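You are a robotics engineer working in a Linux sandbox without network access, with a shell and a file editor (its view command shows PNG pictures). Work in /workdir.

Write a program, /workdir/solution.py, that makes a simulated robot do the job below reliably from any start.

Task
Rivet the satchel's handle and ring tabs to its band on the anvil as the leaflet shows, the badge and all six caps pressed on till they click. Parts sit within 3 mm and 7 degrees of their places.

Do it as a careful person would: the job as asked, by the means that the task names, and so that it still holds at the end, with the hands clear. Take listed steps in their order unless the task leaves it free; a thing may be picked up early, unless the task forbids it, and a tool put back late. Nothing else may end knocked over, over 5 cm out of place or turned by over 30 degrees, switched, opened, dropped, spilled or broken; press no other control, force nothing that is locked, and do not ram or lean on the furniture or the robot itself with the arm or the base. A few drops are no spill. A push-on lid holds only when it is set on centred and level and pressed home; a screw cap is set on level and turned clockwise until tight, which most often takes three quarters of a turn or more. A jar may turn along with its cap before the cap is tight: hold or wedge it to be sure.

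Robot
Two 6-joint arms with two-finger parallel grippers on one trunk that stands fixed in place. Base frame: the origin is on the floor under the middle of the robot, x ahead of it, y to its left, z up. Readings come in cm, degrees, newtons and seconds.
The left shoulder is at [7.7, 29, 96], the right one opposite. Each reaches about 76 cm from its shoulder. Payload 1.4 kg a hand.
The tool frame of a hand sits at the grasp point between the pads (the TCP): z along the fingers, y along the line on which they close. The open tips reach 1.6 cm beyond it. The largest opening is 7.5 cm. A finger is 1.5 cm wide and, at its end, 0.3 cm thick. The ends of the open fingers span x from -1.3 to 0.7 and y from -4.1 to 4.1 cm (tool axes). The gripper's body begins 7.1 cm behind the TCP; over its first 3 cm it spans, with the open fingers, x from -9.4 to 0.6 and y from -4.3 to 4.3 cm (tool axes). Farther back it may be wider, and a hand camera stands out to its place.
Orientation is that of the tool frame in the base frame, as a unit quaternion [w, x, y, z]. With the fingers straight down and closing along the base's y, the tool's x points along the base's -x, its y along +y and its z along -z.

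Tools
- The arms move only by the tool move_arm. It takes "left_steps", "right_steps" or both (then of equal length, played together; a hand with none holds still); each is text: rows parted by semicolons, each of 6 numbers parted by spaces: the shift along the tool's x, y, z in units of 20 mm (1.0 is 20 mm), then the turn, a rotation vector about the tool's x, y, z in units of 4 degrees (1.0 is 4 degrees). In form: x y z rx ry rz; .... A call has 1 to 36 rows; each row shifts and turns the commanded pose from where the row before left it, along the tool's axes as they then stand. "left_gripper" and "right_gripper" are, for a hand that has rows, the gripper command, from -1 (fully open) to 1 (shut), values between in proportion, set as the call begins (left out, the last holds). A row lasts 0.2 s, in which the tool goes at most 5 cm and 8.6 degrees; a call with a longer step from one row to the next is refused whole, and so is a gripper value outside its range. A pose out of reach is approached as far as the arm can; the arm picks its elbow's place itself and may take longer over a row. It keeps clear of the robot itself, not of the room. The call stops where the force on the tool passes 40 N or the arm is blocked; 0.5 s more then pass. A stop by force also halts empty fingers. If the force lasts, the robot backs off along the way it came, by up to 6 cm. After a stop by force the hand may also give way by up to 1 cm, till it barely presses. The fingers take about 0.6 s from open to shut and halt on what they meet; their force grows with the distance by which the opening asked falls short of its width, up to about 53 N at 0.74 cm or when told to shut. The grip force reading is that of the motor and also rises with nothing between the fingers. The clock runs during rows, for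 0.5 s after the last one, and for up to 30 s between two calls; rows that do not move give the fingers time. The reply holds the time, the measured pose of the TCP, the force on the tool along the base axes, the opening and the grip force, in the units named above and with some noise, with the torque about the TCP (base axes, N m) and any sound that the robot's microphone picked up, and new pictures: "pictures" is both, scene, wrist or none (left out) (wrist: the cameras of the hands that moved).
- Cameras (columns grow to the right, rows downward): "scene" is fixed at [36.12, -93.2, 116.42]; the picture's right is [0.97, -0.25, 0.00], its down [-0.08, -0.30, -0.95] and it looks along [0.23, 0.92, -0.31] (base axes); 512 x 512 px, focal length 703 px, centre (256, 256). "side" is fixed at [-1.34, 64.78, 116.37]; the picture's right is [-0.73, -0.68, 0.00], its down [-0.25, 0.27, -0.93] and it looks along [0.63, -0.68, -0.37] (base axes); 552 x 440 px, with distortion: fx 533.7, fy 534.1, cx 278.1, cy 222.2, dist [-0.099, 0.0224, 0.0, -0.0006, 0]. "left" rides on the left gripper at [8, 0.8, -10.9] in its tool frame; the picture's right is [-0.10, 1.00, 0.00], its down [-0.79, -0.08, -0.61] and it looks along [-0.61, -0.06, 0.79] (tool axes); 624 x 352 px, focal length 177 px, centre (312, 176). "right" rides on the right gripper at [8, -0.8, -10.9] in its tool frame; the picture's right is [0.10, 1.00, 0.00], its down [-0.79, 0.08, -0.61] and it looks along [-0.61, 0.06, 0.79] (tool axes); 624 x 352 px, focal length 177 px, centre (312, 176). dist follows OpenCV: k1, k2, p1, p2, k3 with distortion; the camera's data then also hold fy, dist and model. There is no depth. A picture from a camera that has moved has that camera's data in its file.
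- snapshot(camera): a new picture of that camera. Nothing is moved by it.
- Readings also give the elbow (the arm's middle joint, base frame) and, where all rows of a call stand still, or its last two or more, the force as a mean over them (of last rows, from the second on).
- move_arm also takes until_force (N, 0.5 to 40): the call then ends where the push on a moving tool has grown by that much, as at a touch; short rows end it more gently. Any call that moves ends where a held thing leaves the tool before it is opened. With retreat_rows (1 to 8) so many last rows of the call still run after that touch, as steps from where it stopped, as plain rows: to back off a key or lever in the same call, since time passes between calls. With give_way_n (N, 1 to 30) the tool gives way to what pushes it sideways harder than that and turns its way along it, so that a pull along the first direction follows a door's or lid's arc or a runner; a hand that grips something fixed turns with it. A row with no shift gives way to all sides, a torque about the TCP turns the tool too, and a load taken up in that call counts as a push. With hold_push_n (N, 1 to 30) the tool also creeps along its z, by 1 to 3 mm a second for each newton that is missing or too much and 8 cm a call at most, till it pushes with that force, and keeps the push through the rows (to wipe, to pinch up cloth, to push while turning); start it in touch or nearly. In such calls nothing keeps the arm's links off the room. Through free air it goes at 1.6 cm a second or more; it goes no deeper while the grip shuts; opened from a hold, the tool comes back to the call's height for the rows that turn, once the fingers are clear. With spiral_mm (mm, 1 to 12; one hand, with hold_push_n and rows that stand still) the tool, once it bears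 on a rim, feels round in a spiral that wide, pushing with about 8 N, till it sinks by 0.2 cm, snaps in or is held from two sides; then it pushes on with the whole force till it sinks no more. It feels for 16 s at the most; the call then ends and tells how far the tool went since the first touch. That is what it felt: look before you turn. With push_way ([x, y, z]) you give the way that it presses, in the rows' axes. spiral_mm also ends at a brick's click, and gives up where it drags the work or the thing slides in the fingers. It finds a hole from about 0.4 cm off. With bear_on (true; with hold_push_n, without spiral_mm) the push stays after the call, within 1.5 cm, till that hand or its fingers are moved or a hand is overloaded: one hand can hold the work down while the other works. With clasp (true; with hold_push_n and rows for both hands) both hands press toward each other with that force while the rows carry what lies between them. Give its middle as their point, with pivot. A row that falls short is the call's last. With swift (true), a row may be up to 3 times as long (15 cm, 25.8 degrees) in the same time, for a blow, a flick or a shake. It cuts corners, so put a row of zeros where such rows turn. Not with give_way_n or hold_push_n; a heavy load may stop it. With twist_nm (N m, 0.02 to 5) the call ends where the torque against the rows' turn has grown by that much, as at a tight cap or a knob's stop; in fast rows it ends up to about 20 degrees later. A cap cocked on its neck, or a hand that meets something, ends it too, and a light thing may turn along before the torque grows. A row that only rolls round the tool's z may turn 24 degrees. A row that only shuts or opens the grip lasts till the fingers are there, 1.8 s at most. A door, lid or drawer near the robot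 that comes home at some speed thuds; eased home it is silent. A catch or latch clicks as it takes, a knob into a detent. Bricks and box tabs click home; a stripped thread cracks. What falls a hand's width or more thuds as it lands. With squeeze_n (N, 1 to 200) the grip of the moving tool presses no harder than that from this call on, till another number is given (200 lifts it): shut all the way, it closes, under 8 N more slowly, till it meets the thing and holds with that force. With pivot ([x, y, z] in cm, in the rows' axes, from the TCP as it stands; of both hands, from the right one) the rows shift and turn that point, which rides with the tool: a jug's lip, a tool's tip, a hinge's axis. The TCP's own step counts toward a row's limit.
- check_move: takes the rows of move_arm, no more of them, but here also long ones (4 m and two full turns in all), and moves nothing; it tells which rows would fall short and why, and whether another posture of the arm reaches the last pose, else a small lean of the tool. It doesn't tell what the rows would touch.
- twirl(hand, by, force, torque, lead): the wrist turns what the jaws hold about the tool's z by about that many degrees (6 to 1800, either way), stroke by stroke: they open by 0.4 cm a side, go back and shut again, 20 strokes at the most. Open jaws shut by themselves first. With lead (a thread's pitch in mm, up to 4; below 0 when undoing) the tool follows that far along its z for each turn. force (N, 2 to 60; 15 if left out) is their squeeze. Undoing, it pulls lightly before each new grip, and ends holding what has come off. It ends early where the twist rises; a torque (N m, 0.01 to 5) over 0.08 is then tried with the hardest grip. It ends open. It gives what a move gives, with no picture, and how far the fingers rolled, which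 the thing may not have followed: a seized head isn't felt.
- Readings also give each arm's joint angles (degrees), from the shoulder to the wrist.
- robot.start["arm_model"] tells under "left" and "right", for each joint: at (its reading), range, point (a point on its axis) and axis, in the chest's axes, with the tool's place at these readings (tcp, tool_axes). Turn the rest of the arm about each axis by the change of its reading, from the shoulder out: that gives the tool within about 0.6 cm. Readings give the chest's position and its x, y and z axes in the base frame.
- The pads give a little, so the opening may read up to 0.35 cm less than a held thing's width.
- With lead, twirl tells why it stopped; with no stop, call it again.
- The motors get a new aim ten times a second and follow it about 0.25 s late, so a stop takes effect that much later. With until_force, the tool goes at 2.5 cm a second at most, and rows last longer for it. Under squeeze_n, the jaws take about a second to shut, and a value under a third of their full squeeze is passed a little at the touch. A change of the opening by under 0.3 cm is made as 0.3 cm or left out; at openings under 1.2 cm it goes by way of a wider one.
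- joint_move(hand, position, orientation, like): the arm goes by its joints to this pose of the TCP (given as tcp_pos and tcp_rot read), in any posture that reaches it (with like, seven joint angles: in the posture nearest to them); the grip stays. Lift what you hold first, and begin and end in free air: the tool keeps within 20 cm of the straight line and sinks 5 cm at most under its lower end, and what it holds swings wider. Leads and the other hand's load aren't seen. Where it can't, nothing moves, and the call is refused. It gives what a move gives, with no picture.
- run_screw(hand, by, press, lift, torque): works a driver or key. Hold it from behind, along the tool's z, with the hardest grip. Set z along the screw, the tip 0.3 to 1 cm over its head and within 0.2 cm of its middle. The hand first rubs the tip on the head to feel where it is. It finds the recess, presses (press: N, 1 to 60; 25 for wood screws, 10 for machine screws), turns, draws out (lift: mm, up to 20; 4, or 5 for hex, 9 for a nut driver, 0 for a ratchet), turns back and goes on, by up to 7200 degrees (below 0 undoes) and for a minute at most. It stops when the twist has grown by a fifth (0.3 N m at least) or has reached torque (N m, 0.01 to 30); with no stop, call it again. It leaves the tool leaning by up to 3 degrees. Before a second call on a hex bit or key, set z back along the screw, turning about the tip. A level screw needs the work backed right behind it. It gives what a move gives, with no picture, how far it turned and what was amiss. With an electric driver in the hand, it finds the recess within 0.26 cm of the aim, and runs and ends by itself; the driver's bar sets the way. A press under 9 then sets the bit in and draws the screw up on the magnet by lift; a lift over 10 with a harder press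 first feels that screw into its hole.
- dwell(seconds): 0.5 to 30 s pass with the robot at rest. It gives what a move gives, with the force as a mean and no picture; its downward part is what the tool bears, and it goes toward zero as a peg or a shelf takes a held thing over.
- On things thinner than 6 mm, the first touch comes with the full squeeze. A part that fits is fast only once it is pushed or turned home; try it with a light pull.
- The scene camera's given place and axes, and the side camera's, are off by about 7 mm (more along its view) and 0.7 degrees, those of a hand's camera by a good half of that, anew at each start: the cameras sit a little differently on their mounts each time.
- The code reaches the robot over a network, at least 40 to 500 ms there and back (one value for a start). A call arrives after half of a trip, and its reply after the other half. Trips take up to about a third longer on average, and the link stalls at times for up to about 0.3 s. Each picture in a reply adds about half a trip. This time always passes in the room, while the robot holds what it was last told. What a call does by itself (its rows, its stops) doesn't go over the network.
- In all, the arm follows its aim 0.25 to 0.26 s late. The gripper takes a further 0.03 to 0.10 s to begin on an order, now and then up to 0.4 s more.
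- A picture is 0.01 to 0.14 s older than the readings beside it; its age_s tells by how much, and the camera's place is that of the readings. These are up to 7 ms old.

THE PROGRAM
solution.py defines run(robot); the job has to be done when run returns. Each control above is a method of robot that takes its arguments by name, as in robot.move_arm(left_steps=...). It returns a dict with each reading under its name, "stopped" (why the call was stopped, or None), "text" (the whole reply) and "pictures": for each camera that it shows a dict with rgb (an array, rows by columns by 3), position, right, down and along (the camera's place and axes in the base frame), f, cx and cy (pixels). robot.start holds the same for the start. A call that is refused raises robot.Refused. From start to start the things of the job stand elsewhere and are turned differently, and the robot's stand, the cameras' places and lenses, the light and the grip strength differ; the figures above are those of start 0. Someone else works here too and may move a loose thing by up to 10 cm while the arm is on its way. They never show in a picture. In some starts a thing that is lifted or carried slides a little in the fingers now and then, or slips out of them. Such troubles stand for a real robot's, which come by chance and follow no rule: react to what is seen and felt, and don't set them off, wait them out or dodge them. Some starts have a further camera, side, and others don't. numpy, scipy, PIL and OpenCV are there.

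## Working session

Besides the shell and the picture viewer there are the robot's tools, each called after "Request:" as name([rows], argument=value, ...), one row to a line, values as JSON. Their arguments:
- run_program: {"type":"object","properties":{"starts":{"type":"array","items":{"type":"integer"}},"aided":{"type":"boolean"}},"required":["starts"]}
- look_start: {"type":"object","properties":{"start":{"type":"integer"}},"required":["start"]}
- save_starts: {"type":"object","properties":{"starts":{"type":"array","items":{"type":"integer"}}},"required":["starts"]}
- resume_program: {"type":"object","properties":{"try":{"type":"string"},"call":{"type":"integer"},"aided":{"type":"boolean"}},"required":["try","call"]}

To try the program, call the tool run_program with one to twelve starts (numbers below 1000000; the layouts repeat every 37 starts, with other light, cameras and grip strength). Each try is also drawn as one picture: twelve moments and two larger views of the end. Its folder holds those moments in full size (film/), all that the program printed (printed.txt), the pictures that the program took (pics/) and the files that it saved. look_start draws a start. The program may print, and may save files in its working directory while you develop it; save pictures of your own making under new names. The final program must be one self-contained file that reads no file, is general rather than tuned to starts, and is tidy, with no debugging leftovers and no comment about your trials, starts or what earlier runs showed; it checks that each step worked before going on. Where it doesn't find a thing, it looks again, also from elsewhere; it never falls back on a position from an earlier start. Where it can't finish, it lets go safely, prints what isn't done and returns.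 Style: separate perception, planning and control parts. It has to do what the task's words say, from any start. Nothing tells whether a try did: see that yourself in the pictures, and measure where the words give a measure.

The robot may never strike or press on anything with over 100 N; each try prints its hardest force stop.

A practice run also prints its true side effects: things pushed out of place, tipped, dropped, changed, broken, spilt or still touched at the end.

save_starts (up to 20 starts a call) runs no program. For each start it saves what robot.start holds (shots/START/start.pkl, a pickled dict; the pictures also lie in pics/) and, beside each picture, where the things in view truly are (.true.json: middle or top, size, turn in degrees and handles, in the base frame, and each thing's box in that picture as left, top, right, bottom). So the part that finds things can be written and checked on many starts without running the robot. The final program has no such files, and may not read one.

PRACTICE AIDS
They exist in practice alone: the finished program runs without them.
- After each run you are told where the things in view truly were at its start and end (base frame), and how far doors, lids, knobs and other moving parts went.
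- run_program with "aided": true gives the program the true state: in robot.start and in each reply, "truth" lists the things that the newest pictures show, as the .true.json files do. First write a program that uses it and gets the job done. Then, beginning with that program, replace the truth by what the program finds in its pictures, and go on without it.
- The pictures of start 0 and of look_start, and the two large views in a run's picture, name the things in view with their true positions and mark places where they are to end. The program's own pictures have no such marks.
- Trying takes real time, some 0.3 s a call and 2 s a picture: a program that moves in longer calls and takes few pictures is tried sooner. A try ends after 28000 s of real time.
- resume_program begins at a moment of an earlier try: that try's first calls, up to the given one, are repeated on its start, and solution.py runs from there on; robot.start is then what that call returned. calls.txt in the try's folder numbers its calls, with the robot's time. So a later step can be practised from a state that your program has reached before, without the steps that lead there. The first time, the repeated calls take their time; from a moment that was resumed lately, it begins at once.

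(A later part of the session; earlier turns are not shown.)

```bash
cd /workdir; cat src/40_arm.py
```

```text
# =============================================================================================
# Control
# =============================================================================================


class Arm:
    """Moves one arm. Targets are true poses of the fingers; aims are poses as the motors read them."""

    COMPLIANCE = np.array([0.65, 0.65, 0.67, 4.9, 4.7, 4.7])  # degrees per N m
    BACKLASH = np.array([0.11, 0, 0, 0, 0, 0])  # of the joints that no weight holds to one side

    def __init__(self, robot, hand):
        self.robot, self.hand = robot, hand
        self.eye = Eye(hand, robot.start)
        self.kinematics = self.eye.kinematics
        self.drift = np.zeros(6)  # the slack of the joints in the latest picture
        self.joints = self.kinematics.joints(read_tool(robot.start, hand))
        self.snaps = 0
        self.note(robot.start)
        self.aim = self.kinematics.tool(self.joints)
        self.lead = np.eye(4)  # from the aim, as it is counted here, to what the motors are really told

    def note(self, reply):
        self.reply = reply
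        motors = self.kinematics.joints(read_tool(reply, self.hand))
        self.eye.lash = np.clip(self.joints - motors, -self.BACKLASH, self.BACKLASH)
        self.joints = motors + self.eye.lash
        self.opening = reply[self.hand + "_grip_width"]
        self.force = np.array(reply.get(self.hand + "_mean force", reply[self.hand + "_ft_force"]))
        self.snaps += any(line.startswith("heard") and ("snap" in line or "click" in line)
                          for line in reply.get("text", "").splitlines())

    @property
    def fingers(self):
        return self.eye.fingers(self.joints + self.drift)

    def command(self, target):
        """The aim at which an arm without friction would have its fingers at the target."""
        return self.kinematics.tool(self.eye.joints_for(target) - self.drift)

    def row(self, aim):
        """The row that takes the aim there, rounded as the robot rounds it."""
        step = inverse(self.aim) @ aim
        shift, turn = step[:3, 3].round(2), turn_of(step).round(2)
        if max(norm(shift), norm(turn)) < 0.025:
            return "0 0 0 0 0 0"
        self.aim = self.aim @ pose(shift, turn)
        return " ".join("%g" % value for value in np.r_[shift / 2, turn / 4])

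    def play(self, aims, rest=2, opening=None, look=False, **options):
        """Plays the aims, one a row, and rests for some rows; tells whether all were played."""
        aims = [*aims, *[aims[-1] if aims else self.aim] * rest]
        if opening is not None:
            options[self.hand + "_gripper"] = float(np.clip(1 - opening / 3.75, -1, 1))
        for first in range(0, len(aims), 36):
            if look and first + 36 >= len(aims):
                options["pictures"] = "wrist"
            start = self.aim
            options[self.hand + "_steps"] = ";".join(self.row(aim) for aim in aims[first:first + 36])
            try:
                self.note(self.robot.move_arm(**options))
            except self.robot.Refused as refusal:
                self.aim = start
                raise Trouble("a move was refused: %s" % refusal)
            if self.reply["stopped"] or "out of reach" in self.reply["text"]:
                self.aim = self.kinematics.tool(self.joints)
                if self.reply["stopped"]:  # the motors are now told just this pose
                    self.aim = inverse(self.lead) @ self.aim
                return False
        return True

    def recount(self, twist):
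        """Counts the aim as lying elsewhere by this twist, so that later moves end less far by it."""
        aim = nudged(self.aim, twist)
        self.lead, self.aim = self.lead @ self.aim @ inverse(aim), aim

    def follow(self, gain):
        """Counts the aim as being nearer to where the arm is, so that later moves make up for its lag."""
        self.recount(gain * twist_between(self.aim, self.kinematics.tool(self.joints)))

    def line(self, start, end, pace=1.0):
        """Aims that lead from start to end in a straight line; pace is in cm a row."""
        twist = twist_between(start, end)
        count = int(max(norm(twist[:3]) / pace, norm(twist[3:]) / 7.5)) + 1
        return [nudged(start, twist * (k + 1) / count) for k in range(count)]

    def raised(self, aim, floor, corners):
        """The aim lifted until these corners of the tool frame are above the floor, drawn in if
        that is out of reach, and kept off the trunk."""
        lowest = apply(self.eye.fingers(self.kinematics.joints(aim)), corners)[:, 2].min()
        aim = shifted(aim, max(floor - lowest, 0) * Z)
        inward = unit((self.kinematics.base - aim[:3, 3]) * [1, 1, 0])
        for _ in range(40):
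            if self.kinematics.joints(aim)[2] < 30:
                aim = shifted(aim, 0.25 * inward)
            elif self.kinematics.trunk_gap(aim) < 2:
                aim = shifted(aim, (0.25, 0, 0.15))
            else:
                break
        return aim

    def route(self, start, end, floor, corners):
        """Aims that lead up, across with all joints turning evenly, and down."""
        twist = twist_between(start, end)
        if norm(twist[:2]) < 1.5 and norm(twist[3:]) < 8:
            return self.line(start, end)
        first, last = self.kinematics.joints(start), self.kinematics.joints(end)
        count = int(max(norm(twist[:3]) / 3, norm(twist[3:]) / 6, abs(last - first).max() / 6)) + 2
        across = [self.raised(self.kinematics.tool(joints), floor, corners) for joints in np.linspace(first, last, count)]
        aims = self.line(start, across[0], 2.0) + across[:1]
        for aim in across[1:] + across[-1:]:
            aims += self.line(aims[-1], aim, 4.5)
        return aims + self.line(aims[-1], end, 1.5)

    def travel(self, target, floor, corners, **options):
        """Goes to the target by way of the floor; the fingers open or shut only once they are up there."""
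        up = self.raised(self.aim, floor, corners)
        if abs(options.get("opening", self.opening) - self.opening) > 0.5 and up[2, 3] > self.aim[2, 3] + 1:
            self.play(self.line(self.aim, up, 2.0), rest=0)
        if not self.play(self.route(self.aim, self.command(target), floor, corners), **options):
            print('TRAVEL', said(self))  #D
            raise Trouble("the %s arm was stopped on its way" % self.hand)

    def can_travel(self, targets, floor, corners):
        """Whether the robot would let the arm travel to these targets, one after the other."""
        start, rows = self.aim, []
        for target in targets:
            aims = self.route(self.aim, self.command(target), floor, corners)
            rows += [self.row(aims[k]) for k in np.unique(np.linspace(0, len(aims) - 1, 14).round().astype(int))]
        self.aim = start
        text = self.robot.check_move(**{self.hand + "_steps": ";".join(rows)})["text"]
        if "short" in text: print('  refused', self.hand, text[:150])  #D
        return "short" not in text

    def reach(self, target, gain=0.0, pace=0.5, **options):
        """Goes straight to the target, making up for this share of the present lag."""
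        self.follow(gain)
        return self.play(self.line(self.aim, self.command(target), pace), **options)

    def settle(self, target, across, height=0.08, tries=8):
        """Shifts about until the fingertips are near their place at the target, or meet something;
        returns how far they are from there."""
        for attempt in range(tries + 1):
            error = apply(self.fingers, FINGER_END * Z) - apply(target, FINGER_END * Z)
            slack = 1 + 0.1 * attempt
            near = norm(error[:2]) < across * slack and abs(error[2]) < height * slack
            if near or attempt == tries or norm(self.force) > 7:
                return norm(error)
            self.reach(target, 0.5)

    def lift(self, height):
        """Goes up, and also forward if the trunk is in the way."""
        if not self.play(self.line(self.aim, shifted(self.aim, height * Z), 0.5)) and "body" in self.reply["text"]:
            self.play(self.line(self.aim, shifted(self.aim, (5, 0, height)), 0.5))

    def back_off(self):
        """Takes the fingers off what they lean on. The aim goes too high at first, as friction holds them back."""
        up = shifted(self.aim, 4 * Z)
        self.play([*self.line(self.aim, up, 0.8), *self.line(up, shifted(up, -1.5 * Z), 0.5)])

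    def grip(self, opening, squeeze=200, **options):
        """Shuts or opens the fingers and gives them time."""
        self.play([], rest=8 if opening == 0 else 4, opening=opening, squeeze_n=squeeze, **options)

    def pushing(self, target, point, force):
        """The aim at which the fingers stay at the target while they push down on a point."""
        joints = self.eye.joints_for(target) - self.drift
        _, axes, pivots = self.kinematics.chain(joints)
        torques = np.cross(axes, point - self.eye.errors[16:] - pivots) @ (-0.01 * force * Z)
        return self.kinematics.tool(joints + self.COMPLIANCE * torques)

    def touch(self, target, point, force, clear=0.3, **options):
        """Hops onto the target and leans lightly on a point there. The aim hops much higher than
        the fingers do, as friction holds them back both ways. Tells whether that went smoothly."""
        top, above, down = (self.command(shifted(target, height * Z)) for height in (clear + 1.1, clear, 0))
        rise = shifted(self.aim, max(top[2, 3] - self.aim[2, 3], 0) * Z)
        return self.play([*self.line(self.aim, rise, 0.8), *self.line(rise, top, 0.5), *self.line(top, above, 0.6),
                          *self.line(above, down, 0.2), *self.line(down, self.pushing(target, point, force), 0.3)],
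                         **options)

    def press(self, target, point, force):
        """Leans on a point, pushes briefly with this force and eases off; tells whether it snapped."""
        snaps, aims = self.snaps, [self.aim]
        for each in (*np.arange(3, min(force, 20), 3), force, force, force / 2, force / 4, 2):
            aims += self.line(aims[-1], self.pushing(target, point, each), 3.5)
        self.play(aims[1:], squeeze_n=200)
        print('   press', force, self.fingers[:3, 3] - target[:3, 3], self.force, said(self))  #D
        return self.snaps > snaps

    def allow_for(self, error):
        """Makes later moves end less far by this twist, as far as it is level and small."""
        limits = np.array([0.2, 0.2, 0, 0, 0, 0.6])
        self.recount(np.clip(error, -limits, limits))

    def view(self):
        if self.hand not in self.reply["pictures"]:
            self.play([], rest=1, look=True)
        return View(self.eye, self.reply)
```

```bash
cd /workdir; cat src/50_hands.py
```

```text
class Astray(Trouble):
    """Parts are not where, or not what, they were thought to be."""

    def __init__(self, bodies, place):
        super().__init__("a %s is not where it should be" % bodies[0].shape.name)
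        self.bodies, self.place = bodies, place


class Hands:
    """Takes parts up and sets them down, with the pictures guiding the arms."""

    SQUEEZE, FIRM_SQUEEZE, TOUCH = 30, 50, 3.6  # the forces of grips and of a dab, in N
    PRESSES = (20, 25, 29, 33, 36, 39)

    def __init__(self, robot):
        self.arms = {hand: Arm(robot, hand) for hand in ("right", "left")}
        self.arm = self.arms["left"]
        self.scene = self.planner = self.watch = None
        self.held = self.transfer = self.width = None
        self.first_hold = self.hold = None  # the held part's pose in the tool frame: at first, and since it last slid

    @property
    def snaps(self):
        return sum(arm.snaps for arm in self.arms.values())

    def headroom(self):
        """The height above which the way is free, and the corners of the hand and its load."""
        floor = TABLE + 10 if self.scene is None else self.scene.top() + 2
        load = [apply(self.held.pose, self.held.shape.corners)] if self.held else []
        return floor, np.vstack([gripper(LOOKING).corners, *load])

    def go(self, target, **options):
        self.arm.travel(target, *self.headroom(), **options)

    def park(self):
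        self.go(station(self.arm.eye, *PARKED))

    def use(self, eye):
        """Makes this eye's arm the working one, and takes the other out of its way."""
        if self.arm.eye is not eye:
            self.park()
        self.arm = self.arms[eye.hand]
        return self.arm

    def can_go(self, eye, *targets):
        return self.use(eye).can_travel(targets, *self.headroom())

    def first_possible(self, transfers):
        """The first of the transfers that the robot would let its arm make, or None."""
        refused = []
        for transfer in itertools.takewhile(lambda _: len(refused) < 40, itertools.islice(transfers, 400)):
            targets = np.array([transfer.start, transfer.goal]) @ transfer.grasp.fingers
            if all(eye is not transfer.eye or abs(targets - other)[:, :3, :3].max() > 0.2
                   or abs(targets - other).max() > 3 for eye, other in refused):
                if self.can_go(transfer.eye, *targets):
                    return transfer
                refused.append((transfer.eye, targets))
        return None

    def tour(self):
        """Views of the whole table from well above it."""
        views = []
        for arm in self.arms.values():
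            self.use(arm.eye)
            for stop in TOUR:
                self.go(station(arm.eye, *stop), rest=4, opening=7.5, look=True)
                views.append(arm.view())
        return views

    def see(self, trust=1.0):
        view = self.watch.add(self.arm.view())
        self.arm.drift = self.arm.drift + trust * (view.slack - self.arm.drift)
        keep(view, self)  #D
        return view

    def visit(self, target, unsure=(), **options):
        """Goes to the target and has a first look from there."""
        self.go(target, look=True, **options)
        self.watch = Watch(self.scene, unsure)
        return self.see()

    def look_round(self, place, count, unsure=(), along=0 * Z):
        """Up to so many near views of a place, from different sides, or else along a direction."""
        views, self.watch = [], Watch(self.scene, unsure)
        for _ in range(count):
            options = heapq.merge(*(self.planner.view_poses(arm.eye, place, unsure, views, along, 3 * (arm is not self.arm))
                                    for arm in self.arms.values()), key=lambda option: option[0])
            for _, eye, target in itertools.islice(options, 30):
                if self.can_go(eye, target):
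                    self.go(target, opening=LOOKING, look=True)
                    views.append(self.see())
                    break
        return views

    def approach(self, body, transfer):
        """Brings the open fingers round a part."""
        arm, grasp = self.use(transfer.eye), transfer.grasp
        body.pose = transfer.start

        def above(height):
            return shifted(body.pose @ grasp.fingers, height * Z)

        def gap():
            return clearance(gripper(round(grasp.opening, 1)), above(0), self.scene.standing(body))

        planned_gap = gap()
        views = [self.visit(above(3), [body], opening=grasp.opening)]
        refind(body, views, self.scene.bodies())
        print(' seen', twist_between(transfer.start, body.pose), body.fits, TR(arm, body))  #D
        if belies(views[0], body, self.scene.bodies(), 7 if body.shape.radius < 5 else -1):
            raise Astray([body], transfer.start[:3, 3])
        arm.reach(above(2), 1)
        arm.reach(above(1.2), 0.6, look=True)
        views.append(self.see())
        refine(body, views, self.scene.bodies(), (2, 1.5))
        if gap() < min(0.05, planned_gap - 0.08):
            print('NO ROOM', gap(), planned_gap)  #D
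            raise Astray([body], transfer.start[:3, 3])
        arm.reach(above(0.5), 0.5)
        arm.reach(above(0), 0.4)
        miss = arm.settle(above(0), 0.12)
        print(' at grasp err', twist_between(above(0), arm.fingers), arm.force)  #D
        if miss > 0.5:
            raise Astray([body], body.place)

    def pick(self, body, transfer):
        self.approach(body, transfer)
        self.shut_on(body, transfer.grasp)
        self.transfer = transfer
        self.arm.lift(2.5)
        self.check_grip()

    def swivel(self, body, transfer):
        """Turns a part that is fast at its origin until it is turned as the transfer's goal is."""
        self.approach(body, transfer)
        arm, start = self.arm, body.pose
        turn = twist_between(start, transfer.goal)[5]
        arm.grip(0, self.SQUEEZE)
        print('  swivel', turn, arm.opening)  #D
        fingers = inverse(start) @ arm.fingers
        for share in (0.5, 1):
            arm.reach(start @ pose(turn=share * turn * Z) @ fingers, rest=3)
            print('  turned', twist_between(start @ fingers, arm.fingers), arm.force, TR(arm, body))  #D
        arm.grip(transfer.grasp.opening)

    def shut_on(self, body, grasp):
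        """Shuts the fingers on a part and finds how it sits between them."""
        arm = self.arm
        squeeze = self.FIRM_SQUEEZE if body.shape is HANDLE else self.SQUEEZE
        arm.grip(0, squeeze, look=True)
        if body.shape is POST and arm.opening > grasp.width + 0.3:  # on the head instead of the shaft
            print(' shut on head', arm.opening)  #D
            arm.grip(grasp.opening)
            arm.lift(0.7)
            arm.grip(0, squeeze, look=True)
        print(' shut w %.2f of %.2f' % (arm.opening, grasp.width), said(arm))  #D
        view, stood = self.see(), body.pose
        held = inverse(view.fingers) @ stood
        body.pose, body.holder = shifted(held, -apply(held, grasp.point_in_part)[1] * Y), arm.eye
        track_shutting(body, view, self.scene.bodies())
        print('  in hand', twist_between(held, body.pose), 'w', self.arm.opening, terr(self.arm, body, view))  #D
        if not 0.75 * grasp.width - 0.1 < arm.opening < grasp.width + 0.3 or belies(view, body, self.scene.bodies(), 40):
            body.pose, body.holder = stood, None
            arm.grip(grasp.opening)
            raise Astray([body], body.place)
        if body in self.scene.loose:
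            body.berth = stood
        self.held, self.first_hold, self.hold, self.width = body, body.pose, body.pose, arm.opening

    def check_grip(self):
        """Makes sure that the part is still between the fingers."""
        if self.arm.opening < 0.5 * self.width:
            body, self.held = self.held, None
            print('LOST', body.shape.name, self.arm.opening, self.arm.fingers[:3, 3], said(self.arm), TR(self.arm, body))  #D
            raise Astray([body], self.arm.fingers[:3, 3])

    def check_hold(self, view):
        """Finds how the part sits between the fingers now."""
        self.check_grip()
        body = self.held
        body.pose = self.hold
        track(body, view, self.scene.bodies(), self.first_hold)
        print('  in hand', body.fits, twist_between(self.hold, body.pose), 'w', self.arm.opening, terr(self.arm, body, view))  #D
        if norm(apply(body.pose, body.shape.outermost) - apply(self.hold, body.shape.outermost)).max() > 0.15:
            self.hold = body.pose

    def carrying(self, goal):
        """The pose of the fingers that brings the held part to the goal."""
        body, transfer = self.held, self.transfer
        fingers = goal @ inverse(body.pose)
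        if body.shape in ROUND:
            spin = turn_of(transfer.goal @ transfer.grasp.fingers @ inverse(fingers)) @ goal[:3, 2]
            fingers = goal @ pose(turn=spin * Z) @ inverse(body.pose)
        return fingers

    def carry(self, aside=0 * Z):
        """Brings the held part to well above its goal."""
        self.check_hold(self.visit(self.carrying(shifted(self.transfer.goal, 3 * Z + aside))))

    def come_down(self, goal, height):
        """Brings the held part down to this height over goal() in short steps, learning the arm's lag."""
        for step, extra in enumerate((1.0, 0.6, 0.3, 0.0)):
            self.arm.reach(self.carrying(shifted(goal(), (height + extra) * Z)), max(1 / (step + 1), 0.4), look=step == 2)
            if step == 2:
                self.check_hold(self.see())

    def dab(self, goal, gain, sink=0.0):
        """Sets the held part down lightly at the goal, or as much lower as it may sink, and learns
        this share of the miss; tells whether the part came to rest there. A post or cap hides its
        place, so only the other parts are looked at."""
        arm, target, look = self.arm, self.carrying(goal), self.held.shape not in ROUND
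        bearing = apply(goal, self.transfer.grasp.point_in_part * (self.held.shape.radius > 5))
        smooth = arm.touch(shifted(target, -sink * Z), bearing, self.TOUCH - 4.5 * sink, 0.3 + sink, look=look)
        self.check_grip()
        miss = twist_between(target, arm.fingers)
        arm.allow_for(gain * miss * smooth)
        if not smooth:
            print('   KICK', said(arm))  #D
            return False
        if look:
            self.watch = Watch(self.scene)
            self.check_hold(self.see(0.5))
        print('   dab', miss[:3], 'seen', twist_between(goal, (VV[-1] if look else arm).fingers @ self.held.pose), 'h %.2f' % self.height(), arm.force.round(1), *said(arm))  #D
        return norm(miss[:2]) < 0.6

    def seen_pose(self):
        """The pose of the held part in the latest picture."""
        return outer_frame(self.watch.views[-1], self.held)

    def height(self):
        """How high the held part is by the joints' readings alone, which tell small changes best."""
        return apply(self.arm.eye.fingers(self.arm.joints), self.hold[:3, 3])[2]

    def count_level(self, level):
        """Counts the held part as slid along the line of sight until it is at this height; a picture
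        tells least how far off it is."""
        fingers, body = self.arm.fingers, self.held
        rise = level - apply(fingers, body.place)[2]
        ray = unit(apply(fingers, body.place) - (fingers @ inverse(self.arm.eye.grip))[:3, 3])
        shift = ray * np.clip(rise, -0.6, 0.6) * ray[2] / (ray[2] ** 2 + 0.17)
        self.hold = body.pose = shifted(body.pose, (*shift[:2], rise) @ fingers[:3, :3])
        print('   levelled', shift, terr(self.arm, self.held, VV[-1]))  #D

    def offsets(self, goal, points):
        """How far these points of the held part are from their places at the goal."""
        return apply(self.arm.fingers @ self.held.pose, points) - apply(goal, points)

    def feel_round(self, entry, ends, sink, has_entered, tried):
        """Dabs round entry() some times, and notes where; tells whether the held part has entered."""
        for attempt in range(8):
            if not self.dab(shifted(entry(), likeliest(tried)), max(0.25, 0.6 / (1 + 0.5 * attempt)), sink):
                break
            if has_entered():
                print('  DABS', self.held.shape.name, self.arm.hand, self.offsets(entry(), ends)[0], len(tried) + 1)  #D
                return True
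            tried.append(max(self.offsets(entry(), ends), key=norm))
            print('    tried', tried[-1])  #D
        self.arm.back_off()
        return False

    def thread(self, entry, ends):
        """Feels for the posts' tips at entry() until these ends of the held part are well over them."""
        def has_entered():
            print('    ends', self.offsets(entry(), ends).ravel())  #D
            if ends.any() and norm(twist_between(self.first_hold, self.hold)[3:]) > 12:
                raise Trouble("the %s has turned between the fingers" % self.held.shape.name)
            return self.offsets(entry(), ends)[:, 2].max() < -0.25

        tried = []
        for _ in range(4):
            self.come_down(entry, 0.4)
            if self.feel_round(entry, ends, 0.45, has_entered, tried):
                return
        raise Trouble("the %s does not go over its posts" % self.held.shape.name)

    def insert(self, entry, ends, depth, enough):
        """Feels for entry(), a hole of this depth, until the held part sinks by enough. If the hole
        is shallow or is not found at once, a dab beside it tells how high the part stands when it has missed."""
        def has_entered():
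            misses.append(self.height())
            aside = norm((self.seen_pose() - entry())[:2, 3]) if self.held.shape is BADGE else 0
            return enough < np.median(misses[:-1]) - misses[-1] < 2 * depth and aside < 0.13

        place, shallow = entry()[:3, 3], depth < 0.3
        outward = unit((place - self.arm.kinematics.base) * [1, 1, 0])
        beside = (0.45 if shallow else 0.35) * outward * (1 if outward @ (self.scene.anvil.place - place) > 0.5 else -1)
        # A post comes down a little beyond where it is seen, the more so the more the hand is tilted.
        beyond = (0.06 * outward + 0.17 * self.arm.fingers[:3, 2] * [1, 1, 0]) * (self.held.shape is POST)
        tried = []
        for probing in (shallow, True, True, True):
            self.come_down(lambda: shifted(entry(), beside * probing), 0.4)
            if probing and not self.dab(shifted(entry(), beside), 0.6):
                self.arm.back_off()
                continue
            if shallow:
                self.count_level(place[2])
            level = self.offsets(entry(), ends)[:, 2].mean()
            tried = [offset for offset in tried if offset[2] > level - enough]
            misses = [self.height() - (0 if probing else level + 0.13)]
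            if self.feel_round(lambda: shifted(entry(), -beyond), ends, depth + 0.05, has_entered, tried):
                return
        raise Trouble("the %s does not go into its place" % self.held.shape.name)

    def press_held(self):
        """Presses the held part on where it stands, harder each time, until it snaps."""
        arm = self.arm
        target = arm.fingers
        for force in self.PRESSES:
            snapped = arm.press(target, apply(target, self.held.place), force)
            moved = twist_between(target, arm.fingers)
            if snapped or arm.reply["stopped"] or norm(moved[:3]) > 0.5:
                break
        print('  SNAPHELD', self.held.shape.name, snapped, force, 'tilt %.0f' % angle_between(target[:3, 2], -Z), 'r %.0f' % norm((target[:3, 3] - arm.kinematics.base)[:2]), 'w', arm.opening, moved)  #D
        if not snapped and arm.opening > 0.5 * self.width:
            raise Trouble("the %s does not snap on" % self.held.shape.name)

    def let_go(self):
        arm, body = self.arm, self.held
        body.pose, body.holder, self.held = arm.fingers @ body.pose, None, None
        arm.reach(shifted(arm.fingers, 0.25 * Z))  # friction holds the hand still; it only stops leaning
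        arm.grip(self.width + 0.9)
        arm.lift(3)

    def set_down(self):
        """Lets the held part go at its goal, where that needs no fitting."""
        body, goal = self.held, self.transfer.goal
        self.come_down(lambda: goal, 0.1)
        self.arm.settle(self.carrying(shifted(goal, 0.05 * Z)), 0.4, 0.06, 4)
        self.let_go()
        body.pose = levelled(body.pose, goal)

    def press_home(self, body):
        """Presses on a part with the fingertips, harder each time; tells whether it has snapped."""
        push = self.first_possible(self.planner.transfers(body.pose, [body.pose], pushes_on(body.shape),
                                                          self.scene.standing(body)))
        if push is None:
            raise Trouble("no hand gets at the %s" % body.shape.name)
        arm = self.arm
        print('PUSH', plan_text(body, push), 'r %.0f' % norm((body.place - arm.kinematics.base)[:2]))  #D

        def above(height):
            return shifted(push.goal @ push.grasp.fingers, body.place - push.goal[:3, 3] + height * Z)

        self.visit(above(2.5), opening=0.35, squeeze_n=200)
        for step, height in enumerate((1.6, 1.1, 0.7)):
            arm.reach(above(height), 1 / (step + 1), look=step == 1)
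            if step == 1:
                self.see()
        top = body.place + body.shape.corners[:, 2].max() * Z
        for _ in range(6):
            arm.touch(above(0), top, self.TOUCH)
            error = twist_between(above(0), arm.fingers)
            print('   on top', error[:3], arm.force, arm.opening)  #D
            if norm(error[:2]) < 0.15:
                break
            arm.allow_for(0.5 * error)
        if norm(error[:3]) > 0.45 or arm.opening > 0.8:
            raise Trouble("the fingertips do not get onto the %s" % body.shape.name)
        target = shifted(above(0), error[:3])
        for force in self.PRESSES:
            snapped = arm.press(target, top, force)
            if snapped or arm.reply["stopped"] or norm(twist_between(target, arm.fingers)[:3]) > 0.35:
                break
        print('  SNAP', body.shape.name, snapped, force)  #D
        arm.lift(2.5)
        return snapped
```

```bash
cd /workdir; cat src/60_job.py
```

```text
# =============================================================================================
# The job
# =============================================================================================

POST_TIP = POST_LENGTH - DIMPLE_DEPTH  # above the anvil's top

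# How far a part sinks unforced when it has found its place, and how much of that proves it.
SINKINGS = {POST: (DIMPLE_DEPTH, 0.11), BADGE: (0.16, 0.07), CAP: (0.4, 0.2)}


class Unreachable(Trouble):
    """No hand gets at a part."""


class Hopeless(Exception):
    """The job cannot be finished."""


class Job:
    """Fills the slots in the leaflet's order, and checks each step before the next."""

    PATIENCE, TIME_LIMIT = 14, 8000  # tries and recoveries for one step; seconds for them all

    def __init__(self, robot):
        self.hands = Hands(robot)
        self.snaps = 0  # how many had been heard when the last step was done
        self.steps = leaflet_steps()
        self.slots = [slot for step in self.steps for slot in step]
        self.scene = self.planner = None

    # ---- Knowing where the parts are

    def survey(self):
        views = self.hands.tour()
        self.scene = self.hands.scene = read_scene(views)
        self.planner = self.hands.planner = Planner(self.scene, [arm.eye for arm in self.hands.arms.values()])
        for place in self.planner.sweep_places():
            views += self.hands.look_round(self.planner.lookout(place), 2)
        self.scene.hints = []
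        self.take_stock(views)
        recalibrate(self.scene, views)
        dump(dict(sc=self.scene, V=views), 'survey.pkl'); stock(self)  #D
        self.search(self.scene.anvil.place)

    def take_stock(self, views):
        """Looks in the views for all the missing parts, and closely at the doubtful ones."""
        plan = Plan(views, self.scene.bench, [self.scene.anvil, *self.scene.placed])
        find_missing_parts(self.scene, plan)
        for _ in range(3):
            find_missing_rivets(self.scene, plan)
            if not self.scene.doubtful():
                break
            for body in self.scene.doubtful():
                self.examine(body)

    def search(self, place):
        """Looks for the missing parts, first round a place and then farther off, until all are found."""
        scene = self.scene
        places = [place, *sorted(self.planner.sweep_places(), key=lambda other: norm(other - place))]
        views, visited = [], []
        while places and len(visited) < 12 and not scene.complete():
            hints = [hint for hint in scene.hints if all(norm((hint - spot)[:2]) > 4 for spot in visited)]
            visited.append(hints[0] if hints else places.pop(0))
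            views += self.hands.look_round(self.planner.lookout(visited[-1]), 3)
            if views:
                self.take_stock(views)
        if not scene.complete():
            self.take_stock(views + self.hands.tour())
        for body in sorted(scene.ghosts, key=scene.ghosts.get, reverse=True):
            if scene.ghosts[body] > 0.5 and scene.missing(body.shape):
                scene.loose.append(body)
        scene.hints, scene.ghosts = [], {}
        stock(self)  #D

    def examine(self, body):
        """Looks closely at a loose small part, to be sure what it is and how it lies; tells whether it is there."""
        blockers, supports = self.scene.standing(body), self.scene.supports()
        views = self.hands.look_round(body.middle, 3, [body])
        score, found = reidentify(body, views, blockers, supports) if views else (min(body.certainty, 1), body)
        if score > 0.4 and found.shape is CAP and 35 < tilt_of(found.pose) < 140 and all(
                bore_shows(view, found) < 0.4 for view in views):
            views += self.hands.look_round(found.middle, 1, [body], found.pose[:3, 2])
            score, found = reidentify(found, views, blockers, supports)
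        print('EXAMINED', describe((min(body.certainty, 9), body)), '->', describe((score, found)), len(views), TR(self.hands.arm, found), 'call', self.hands.arm.robot.n)  #D
        self.scene.forget(body)
        score *= not doubles(found, blockers)
        if score > 0.7:
            self.scene.loose.append(found)
        else:
            self.scene.ghosts.update({body: 0, found: score})
        return score > 0.7

    # ---- Moving the parts

    def relay(self, body, transfers):
        """Moves a part to another place on the table."""
        transfer = self.hands.first_possible(transfers)
        if transfer is None:
            raise Unreachable("no hand gets at a %s" % body.shape.name)
        print('RELAY', plan_text(body, transfer), 'tilt %.0f -> %.0f' % (tilt_of(body.pose), tilt_of(transfer.goal)))  #D
        self.hands.pick(body, transfer)
        self.release_slot(body)
        self.deposit()

    def deposit(self):
        """Sets the held part down at its goal on the table, and sees how it has come to rest."""
        body = self.hands.held
        self.hands.carry()
        self.hands.set_down()
        if body.shape in SMALL and not self.examine(body):
            self.search(body.place)

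    def put_away(self):
        """Lays the held part aside."""
        hands, transfer = self.hands, self.hands.transfer
        hands.check_grip()
        self.release_slot(hands.held)
        options = self.planner.returns(hands.held, transfer.start, [transfer.grasp])
        transfer.goal = transfer.start
        hands.transfer = hands.first_possible(option for option in options if option.eye is transfer.eye) or transfer
        self.deposit()

    def release_slot(self, body):
        """Counts a part as loose."""
        self.scene.forget(body)
        self.scene.loose.append(body)
        body.sunk = -np.inf
        for slot in self.slots:
            if slot.part is body:
                slot.part, slot.done = None, False

    def shift(self, body, attempt=0):
        """Stands a fallen part up, or moves an upright one to where it gets to its slots more easily."""
        goals = [goal for slot in self.slots if slot.shape is body.shape and not slot.done for goal in slot.goals(self.scene)]
        fallen = tilt_of(body.pose) > 35
        self.relay(body, self.planner.rightings(body, 5 + 8 * attempt) if fallen else self.planner.stopovers(body, goals))

    def free(self, body, attempt):
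        """Shifts a part or, if no hand gets at it, the nearest other one that may be in the way."""
        gaps = {other: norm(apply(other.pose, other.shape.edges) - body.place).min()
                for other in self.scene.loose if other.shape in (*ROUND, *TALL) and other is not body}
        for each in [body, *sorted((other for other in gaps if gaps[other] < 7), key=gaps.get)]:
            with contextlib.suppress(Unreachable):
                return self.shift(each, attempt)
        raise Trouble("no hand gets at a %s" % body.shape.name)

    def make_way(self):
        """Moves the small parts that would be hard to get at later, as far as that can be done now."""
        finished = [Body(slot.shape, slot.goals(self.scene)[0]) for slot in self.slots if slot.shape in (BAND, *TALL)]
        passed = []
        for _ in range(36):
            body = next((body for body in self.scene.loose if body.shape in (TAB, *ROUND) and body not in passed), None)
            if body is None:
                return
            passed.append(body)
            if self.planner.needs_moving(body, finished):
                with contextlib.suppress(Unreachable):
                    self.shift(body)

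    def take_for(self, slot):
        """Takes up the part that suits the slot best, after moving it about if need be."""
        goals = slot.goals(self.scene)
        for attempt in range(7):
            parts = [slot.part] if slot.part else [body for body in self.scene.loose if body.shape is slot.shape]
            upright = [body for body in parts if tilt_of(body.pose) <= 35]
            if not parts:
                self.search(self.scene.anvil.place)
                if all(body.shape is not slot.shape for body in self.scene.loose):
                    break
            elif not upright:
                self.free(parts[0], attempt)
            else:
                costs = self.planner.prospects([body.pose for body in upright], goals, grasps_of(slot.shape))
                upright = [upright[k] for k in np.argsort(costs)[:3]]
                options = heapq.merge(*(self.planner.deliveries(body, goals) for body in upright), key=lambda t: t.cost)
                transfer = self.hands.first_possible(options)
                cost = transfer.cost - transfer.crowding if transfer else np.inf
                if cost > (30 if slot.shape is BADGE else 9):
                    stopover = next(self.planner.stopovers(upright[0], goals), None)
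                    if transfer is None or attempt < 2 and stopover and stopover.cost + 4 < cost:
                        self.free(upright[0], attempt)
                        continue
                body = next(body for body in upright if body.pose is transfer.start)
                print('PLAN', str(slot)[4:25], plan_text(body, transfer))  #D
                self.hands.pick(body, transfer)
                return self.release_slot(body)
        raise Trouble("no %s can be taken up" % slot.shape.name)

    def fit(self, slot):
        """Puts the held part in its slot and lets it go."""
        hands, body, anvil = self.hands, self.hands.held, self.scene.anvil.pose

        def above(height):
            return lambda: shifted(slot.home(self.scene, hands.transfer.goal), height * Z)

        hands.carry(-2.5 * anvil[:3, 1] * (slot.shape in (STRIP, BAND)))
        if slot.shape in SINKINGS:
            depth, enough = SINKINGS[slot.shape]
            hands.insert(above(depth), slot.ends, depth, enough)
            if slot.shape is CAP:
                hands.press_held()
        else:
            hands.thread(above(POST_TIP - slot.height), slot.ends)
            hands.arm.reach(hands.carrying(above({STRIP: 0.6, BAND: 0.4}.get(slot.shape, 0.1))()))
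        hands.let_go()
        self.scene.loose.remove(body)
        self.scene.placed.append(body)
        slot.part, body.sunk = body, POST_HEAD if body.shape is POST else -np.inf

    # ---- Checking

    def look_at(self, slots):
        """Near views of the parts of neighbouring slots, or of both ends of a long one."""
        middle = np.mean([slot.along for slot in slots])
        places = [(middle, 3)] if slots[0].shape.radius < 5 else [(-9.6, 2), (9.6, 2)]
        views = [view for along, count in places for view in self.hands.look_round(
            self.scene.on_anvil(along, slots[0].height + 0.5)[:3, 3], count, [slot.part for slot in slots])]
        if not views:
            raise Trouble("%s cannot be looked at" % slots[0])
        return views

    def inspect(self, slots, views):
        """Returns those of the slots whose parts do not sit well."""
        homes = [slot.home(self.scene, slot.part.pose) for slot in slots]
        for slot, home in zip(slots, homes):
            slot.part.pose = home
        askew, lost = [], []
        for slot, home in zip(slots, homes):
            there = measure(slot.part, home, views, self.scene.bodies())
            print(' RESULT', str(slot)[4:25], 'q %.2f' % slot.part.match, twist_between(home, slot.part.pose), TR(self.hands.arm, slot.part), 'call', self.hands.arm.robot.n)  #D
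            if not there:
                lost.append(slot.part)
            elif sits_well(slot.part, home, slot.ends):
                measure_level(slot.part, home, views, self.scene.bodies())
            else:
                askew.append(slot)
        if lost:
            raise Astray(lost, homes[0][:3, 3])
        return askew

    def posts_stand(self, slot, views):
        """Whether all the posts show through the holes of this slot's part."""
        posts = [anchor.part for anchor in slot.anchors]
        for post in posts:
            measure_level(post, post.pose, views, self.scene.bodies())
        print(' POSTS', [gleams(post, views) for post in posts])  #D
        return all(gleams(post, views) for post in posts)

    def band_stays(self):
        """Whether the band, with all that is on it, is still on the anvil."""
        slot = next(slot for slot in self.slots if slot.shape is BAND)
        view = Watch(self.scene).add(self.hands.arm.view())
        return not belies(view, slot.part, self.scene.bodies(), 40) or measure(
            Body(BAND, slot.part.pose), slot.part.pose, self.look_at([slot]), self.scene.bodies(slot.part))

    # ---- The steps

    def fill_slots(self, slots):
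        for slot in slots:
            self.take_for(slot)
            self.fit(slot)

    def check(self, slots):
        """Tells whether the parts of a step are right; mends those that are not."""
        first = slots[0]
        if first.proud and self.hands.snaps > self.snaps:
            return True
        views = self.look_at(slots)
        askew = self.inspect(slots, views)
        if first.shape is STRIP and (askew or not self.posts_stand(first, views)):
            self.relay(first.part, self.planner.returns(first.part, first.part.pose, grasps_of(STRIP)))
            raise Trouble("the strip does not go over the posts")
        if first.proud and not askew and not self.hands.press_home(first.part):
            askew = slots
        self.fill_slots(askew)
        return not askew

    def try_step(self, slots):
        if slots is self.steps[0] or slots[0].shape in (STRIP, HANDLE):
            self.make_way()
        self.fill_slots([slot for slot in slots if slot.part is None])
        if self.check(slots):
            if slots[0].proud and not self.band_stays():
                for slot in self.slots:
                    slot.done = False
                raise Hopeless("the band has come off the anvil")
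            self.snaps = self.hands.snaps
            for slot in slots:
                slot.done = True
                if slot.proud:
                    slot.part.pose = shifted(slot.home(self.scene, slot.part.pose), -slot.proud * Z)
            print('STEP DONE', slots[0], 'call', self.hands.arm.robot.n, 'real %.0f' % (_time.time() - T0))  #D

    def straighten(self, slot):
        """Turns a riveted ring tab back into line if it has been pushed round; tells whether it is in line."""
        tab, home = slot.part, slot.home(self.scene, slot.part.pose)
        for attempt in range(5):
            with contextlib.suppress(Trouble):
                self.hands.arm.lift(3)
                turn = measure_swivel(tab, home, self.look_at([slot]), self.scene.bodies())
                print(' SWIVEL', str(slot)[4:25], 'q %.2f' % tab.match, twist_between(home, tab.pose), TR(self.hands.arm, tab), 'call', self.hands.arm.robot.n)  #D
                if turn < YAW_LEEWAY + 0.5 * attempt:
                    return True
                pinches = (each for each in self.planner.deliveries(tab, [home]) if each.grasp.width < 1)
                transfer = attempt < 4 and turn < np.inf and self.hands.first_possible(pinches)
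                if transfer:
                    print('PLAN swivel', plan_text(tab, transfer))  #D
                    self.hands.swivel(tab, transfer)
        return False

    def recover(self, trouble):
        """Frees the hand, finds what has gone astray, and has the top layer on the anvil checked again."""
        print('TROUBLE', trouble, 'call', self.hands.arm.robot.n)  #D
        self.planner.mishaps.append(self.hands.arm.fingers)
        self.hands.arm.lift(3)
        if isinstance(trouble, Astray):
            for body in trouble.bodies:
                self.release_slot(body)
                self.scene.forget(body)
        if self.hands.held:
            self.put_away()
        if not self.snaps:
            covers = [slot for slot in self.slots if slot.shape in (STRIP, BAND) and slot.part]
            for slot in covers[-1:] or self.slots:
                slot.done = False
        if isinstance(trouble, Astray):
            self.search(trouble.place)

    def work(self):
        self.survey()
        trouble, setbacks = None, collections.Counter()
        while not all(slot.done for slot in self.slots):
            step = next(step for step in self.steps if not all(slot.done for slot in step))
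            try:
                if trouble:
                    self.recover(trouble)
                else:
                    self.try_step(step)
                trouble = None
            except Trouble as new:
                trouble = new
            setbacks[step[0]] += not step[0].done
            if not step[0].done and (setbacks[step[0]] > self.PATIENCE or self.hands.arm.reply["time_s"] > self.TIME_LIMIT):
                raise Hopeless(trouble or "%s does not stay in its place" % step[0])
        for slot in self.slots:
            if slot.shape is TAB:
                DEV_TURN(self, slot)  #D
                slot.done = self.straighten(slot)

    def leave(self):
        """Lets go of what is held and takes the hands away."""
        for _ in range(3):
            with contextlib.suppress(Trouble):
                self.hands.arm.lift(3)
                if self.hands.held:
                    self.put_away()
                return self.hands.park()


def run(robot):
    robot = Recorder(robot)  #D
    job = Job(robot)
    try:
        job.work()
    except (Trouble, Hopeless) as trouble:
        print("Stopped: %s." % trouble)
    except Exception: print(_tb.format_exc())  #D
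    dump(dict(job=job), 'end.pkl')  #D
    job.leave()
    for slot in job.slots:
        if not slot.done:
            print("Not done: %s." % slot)
```

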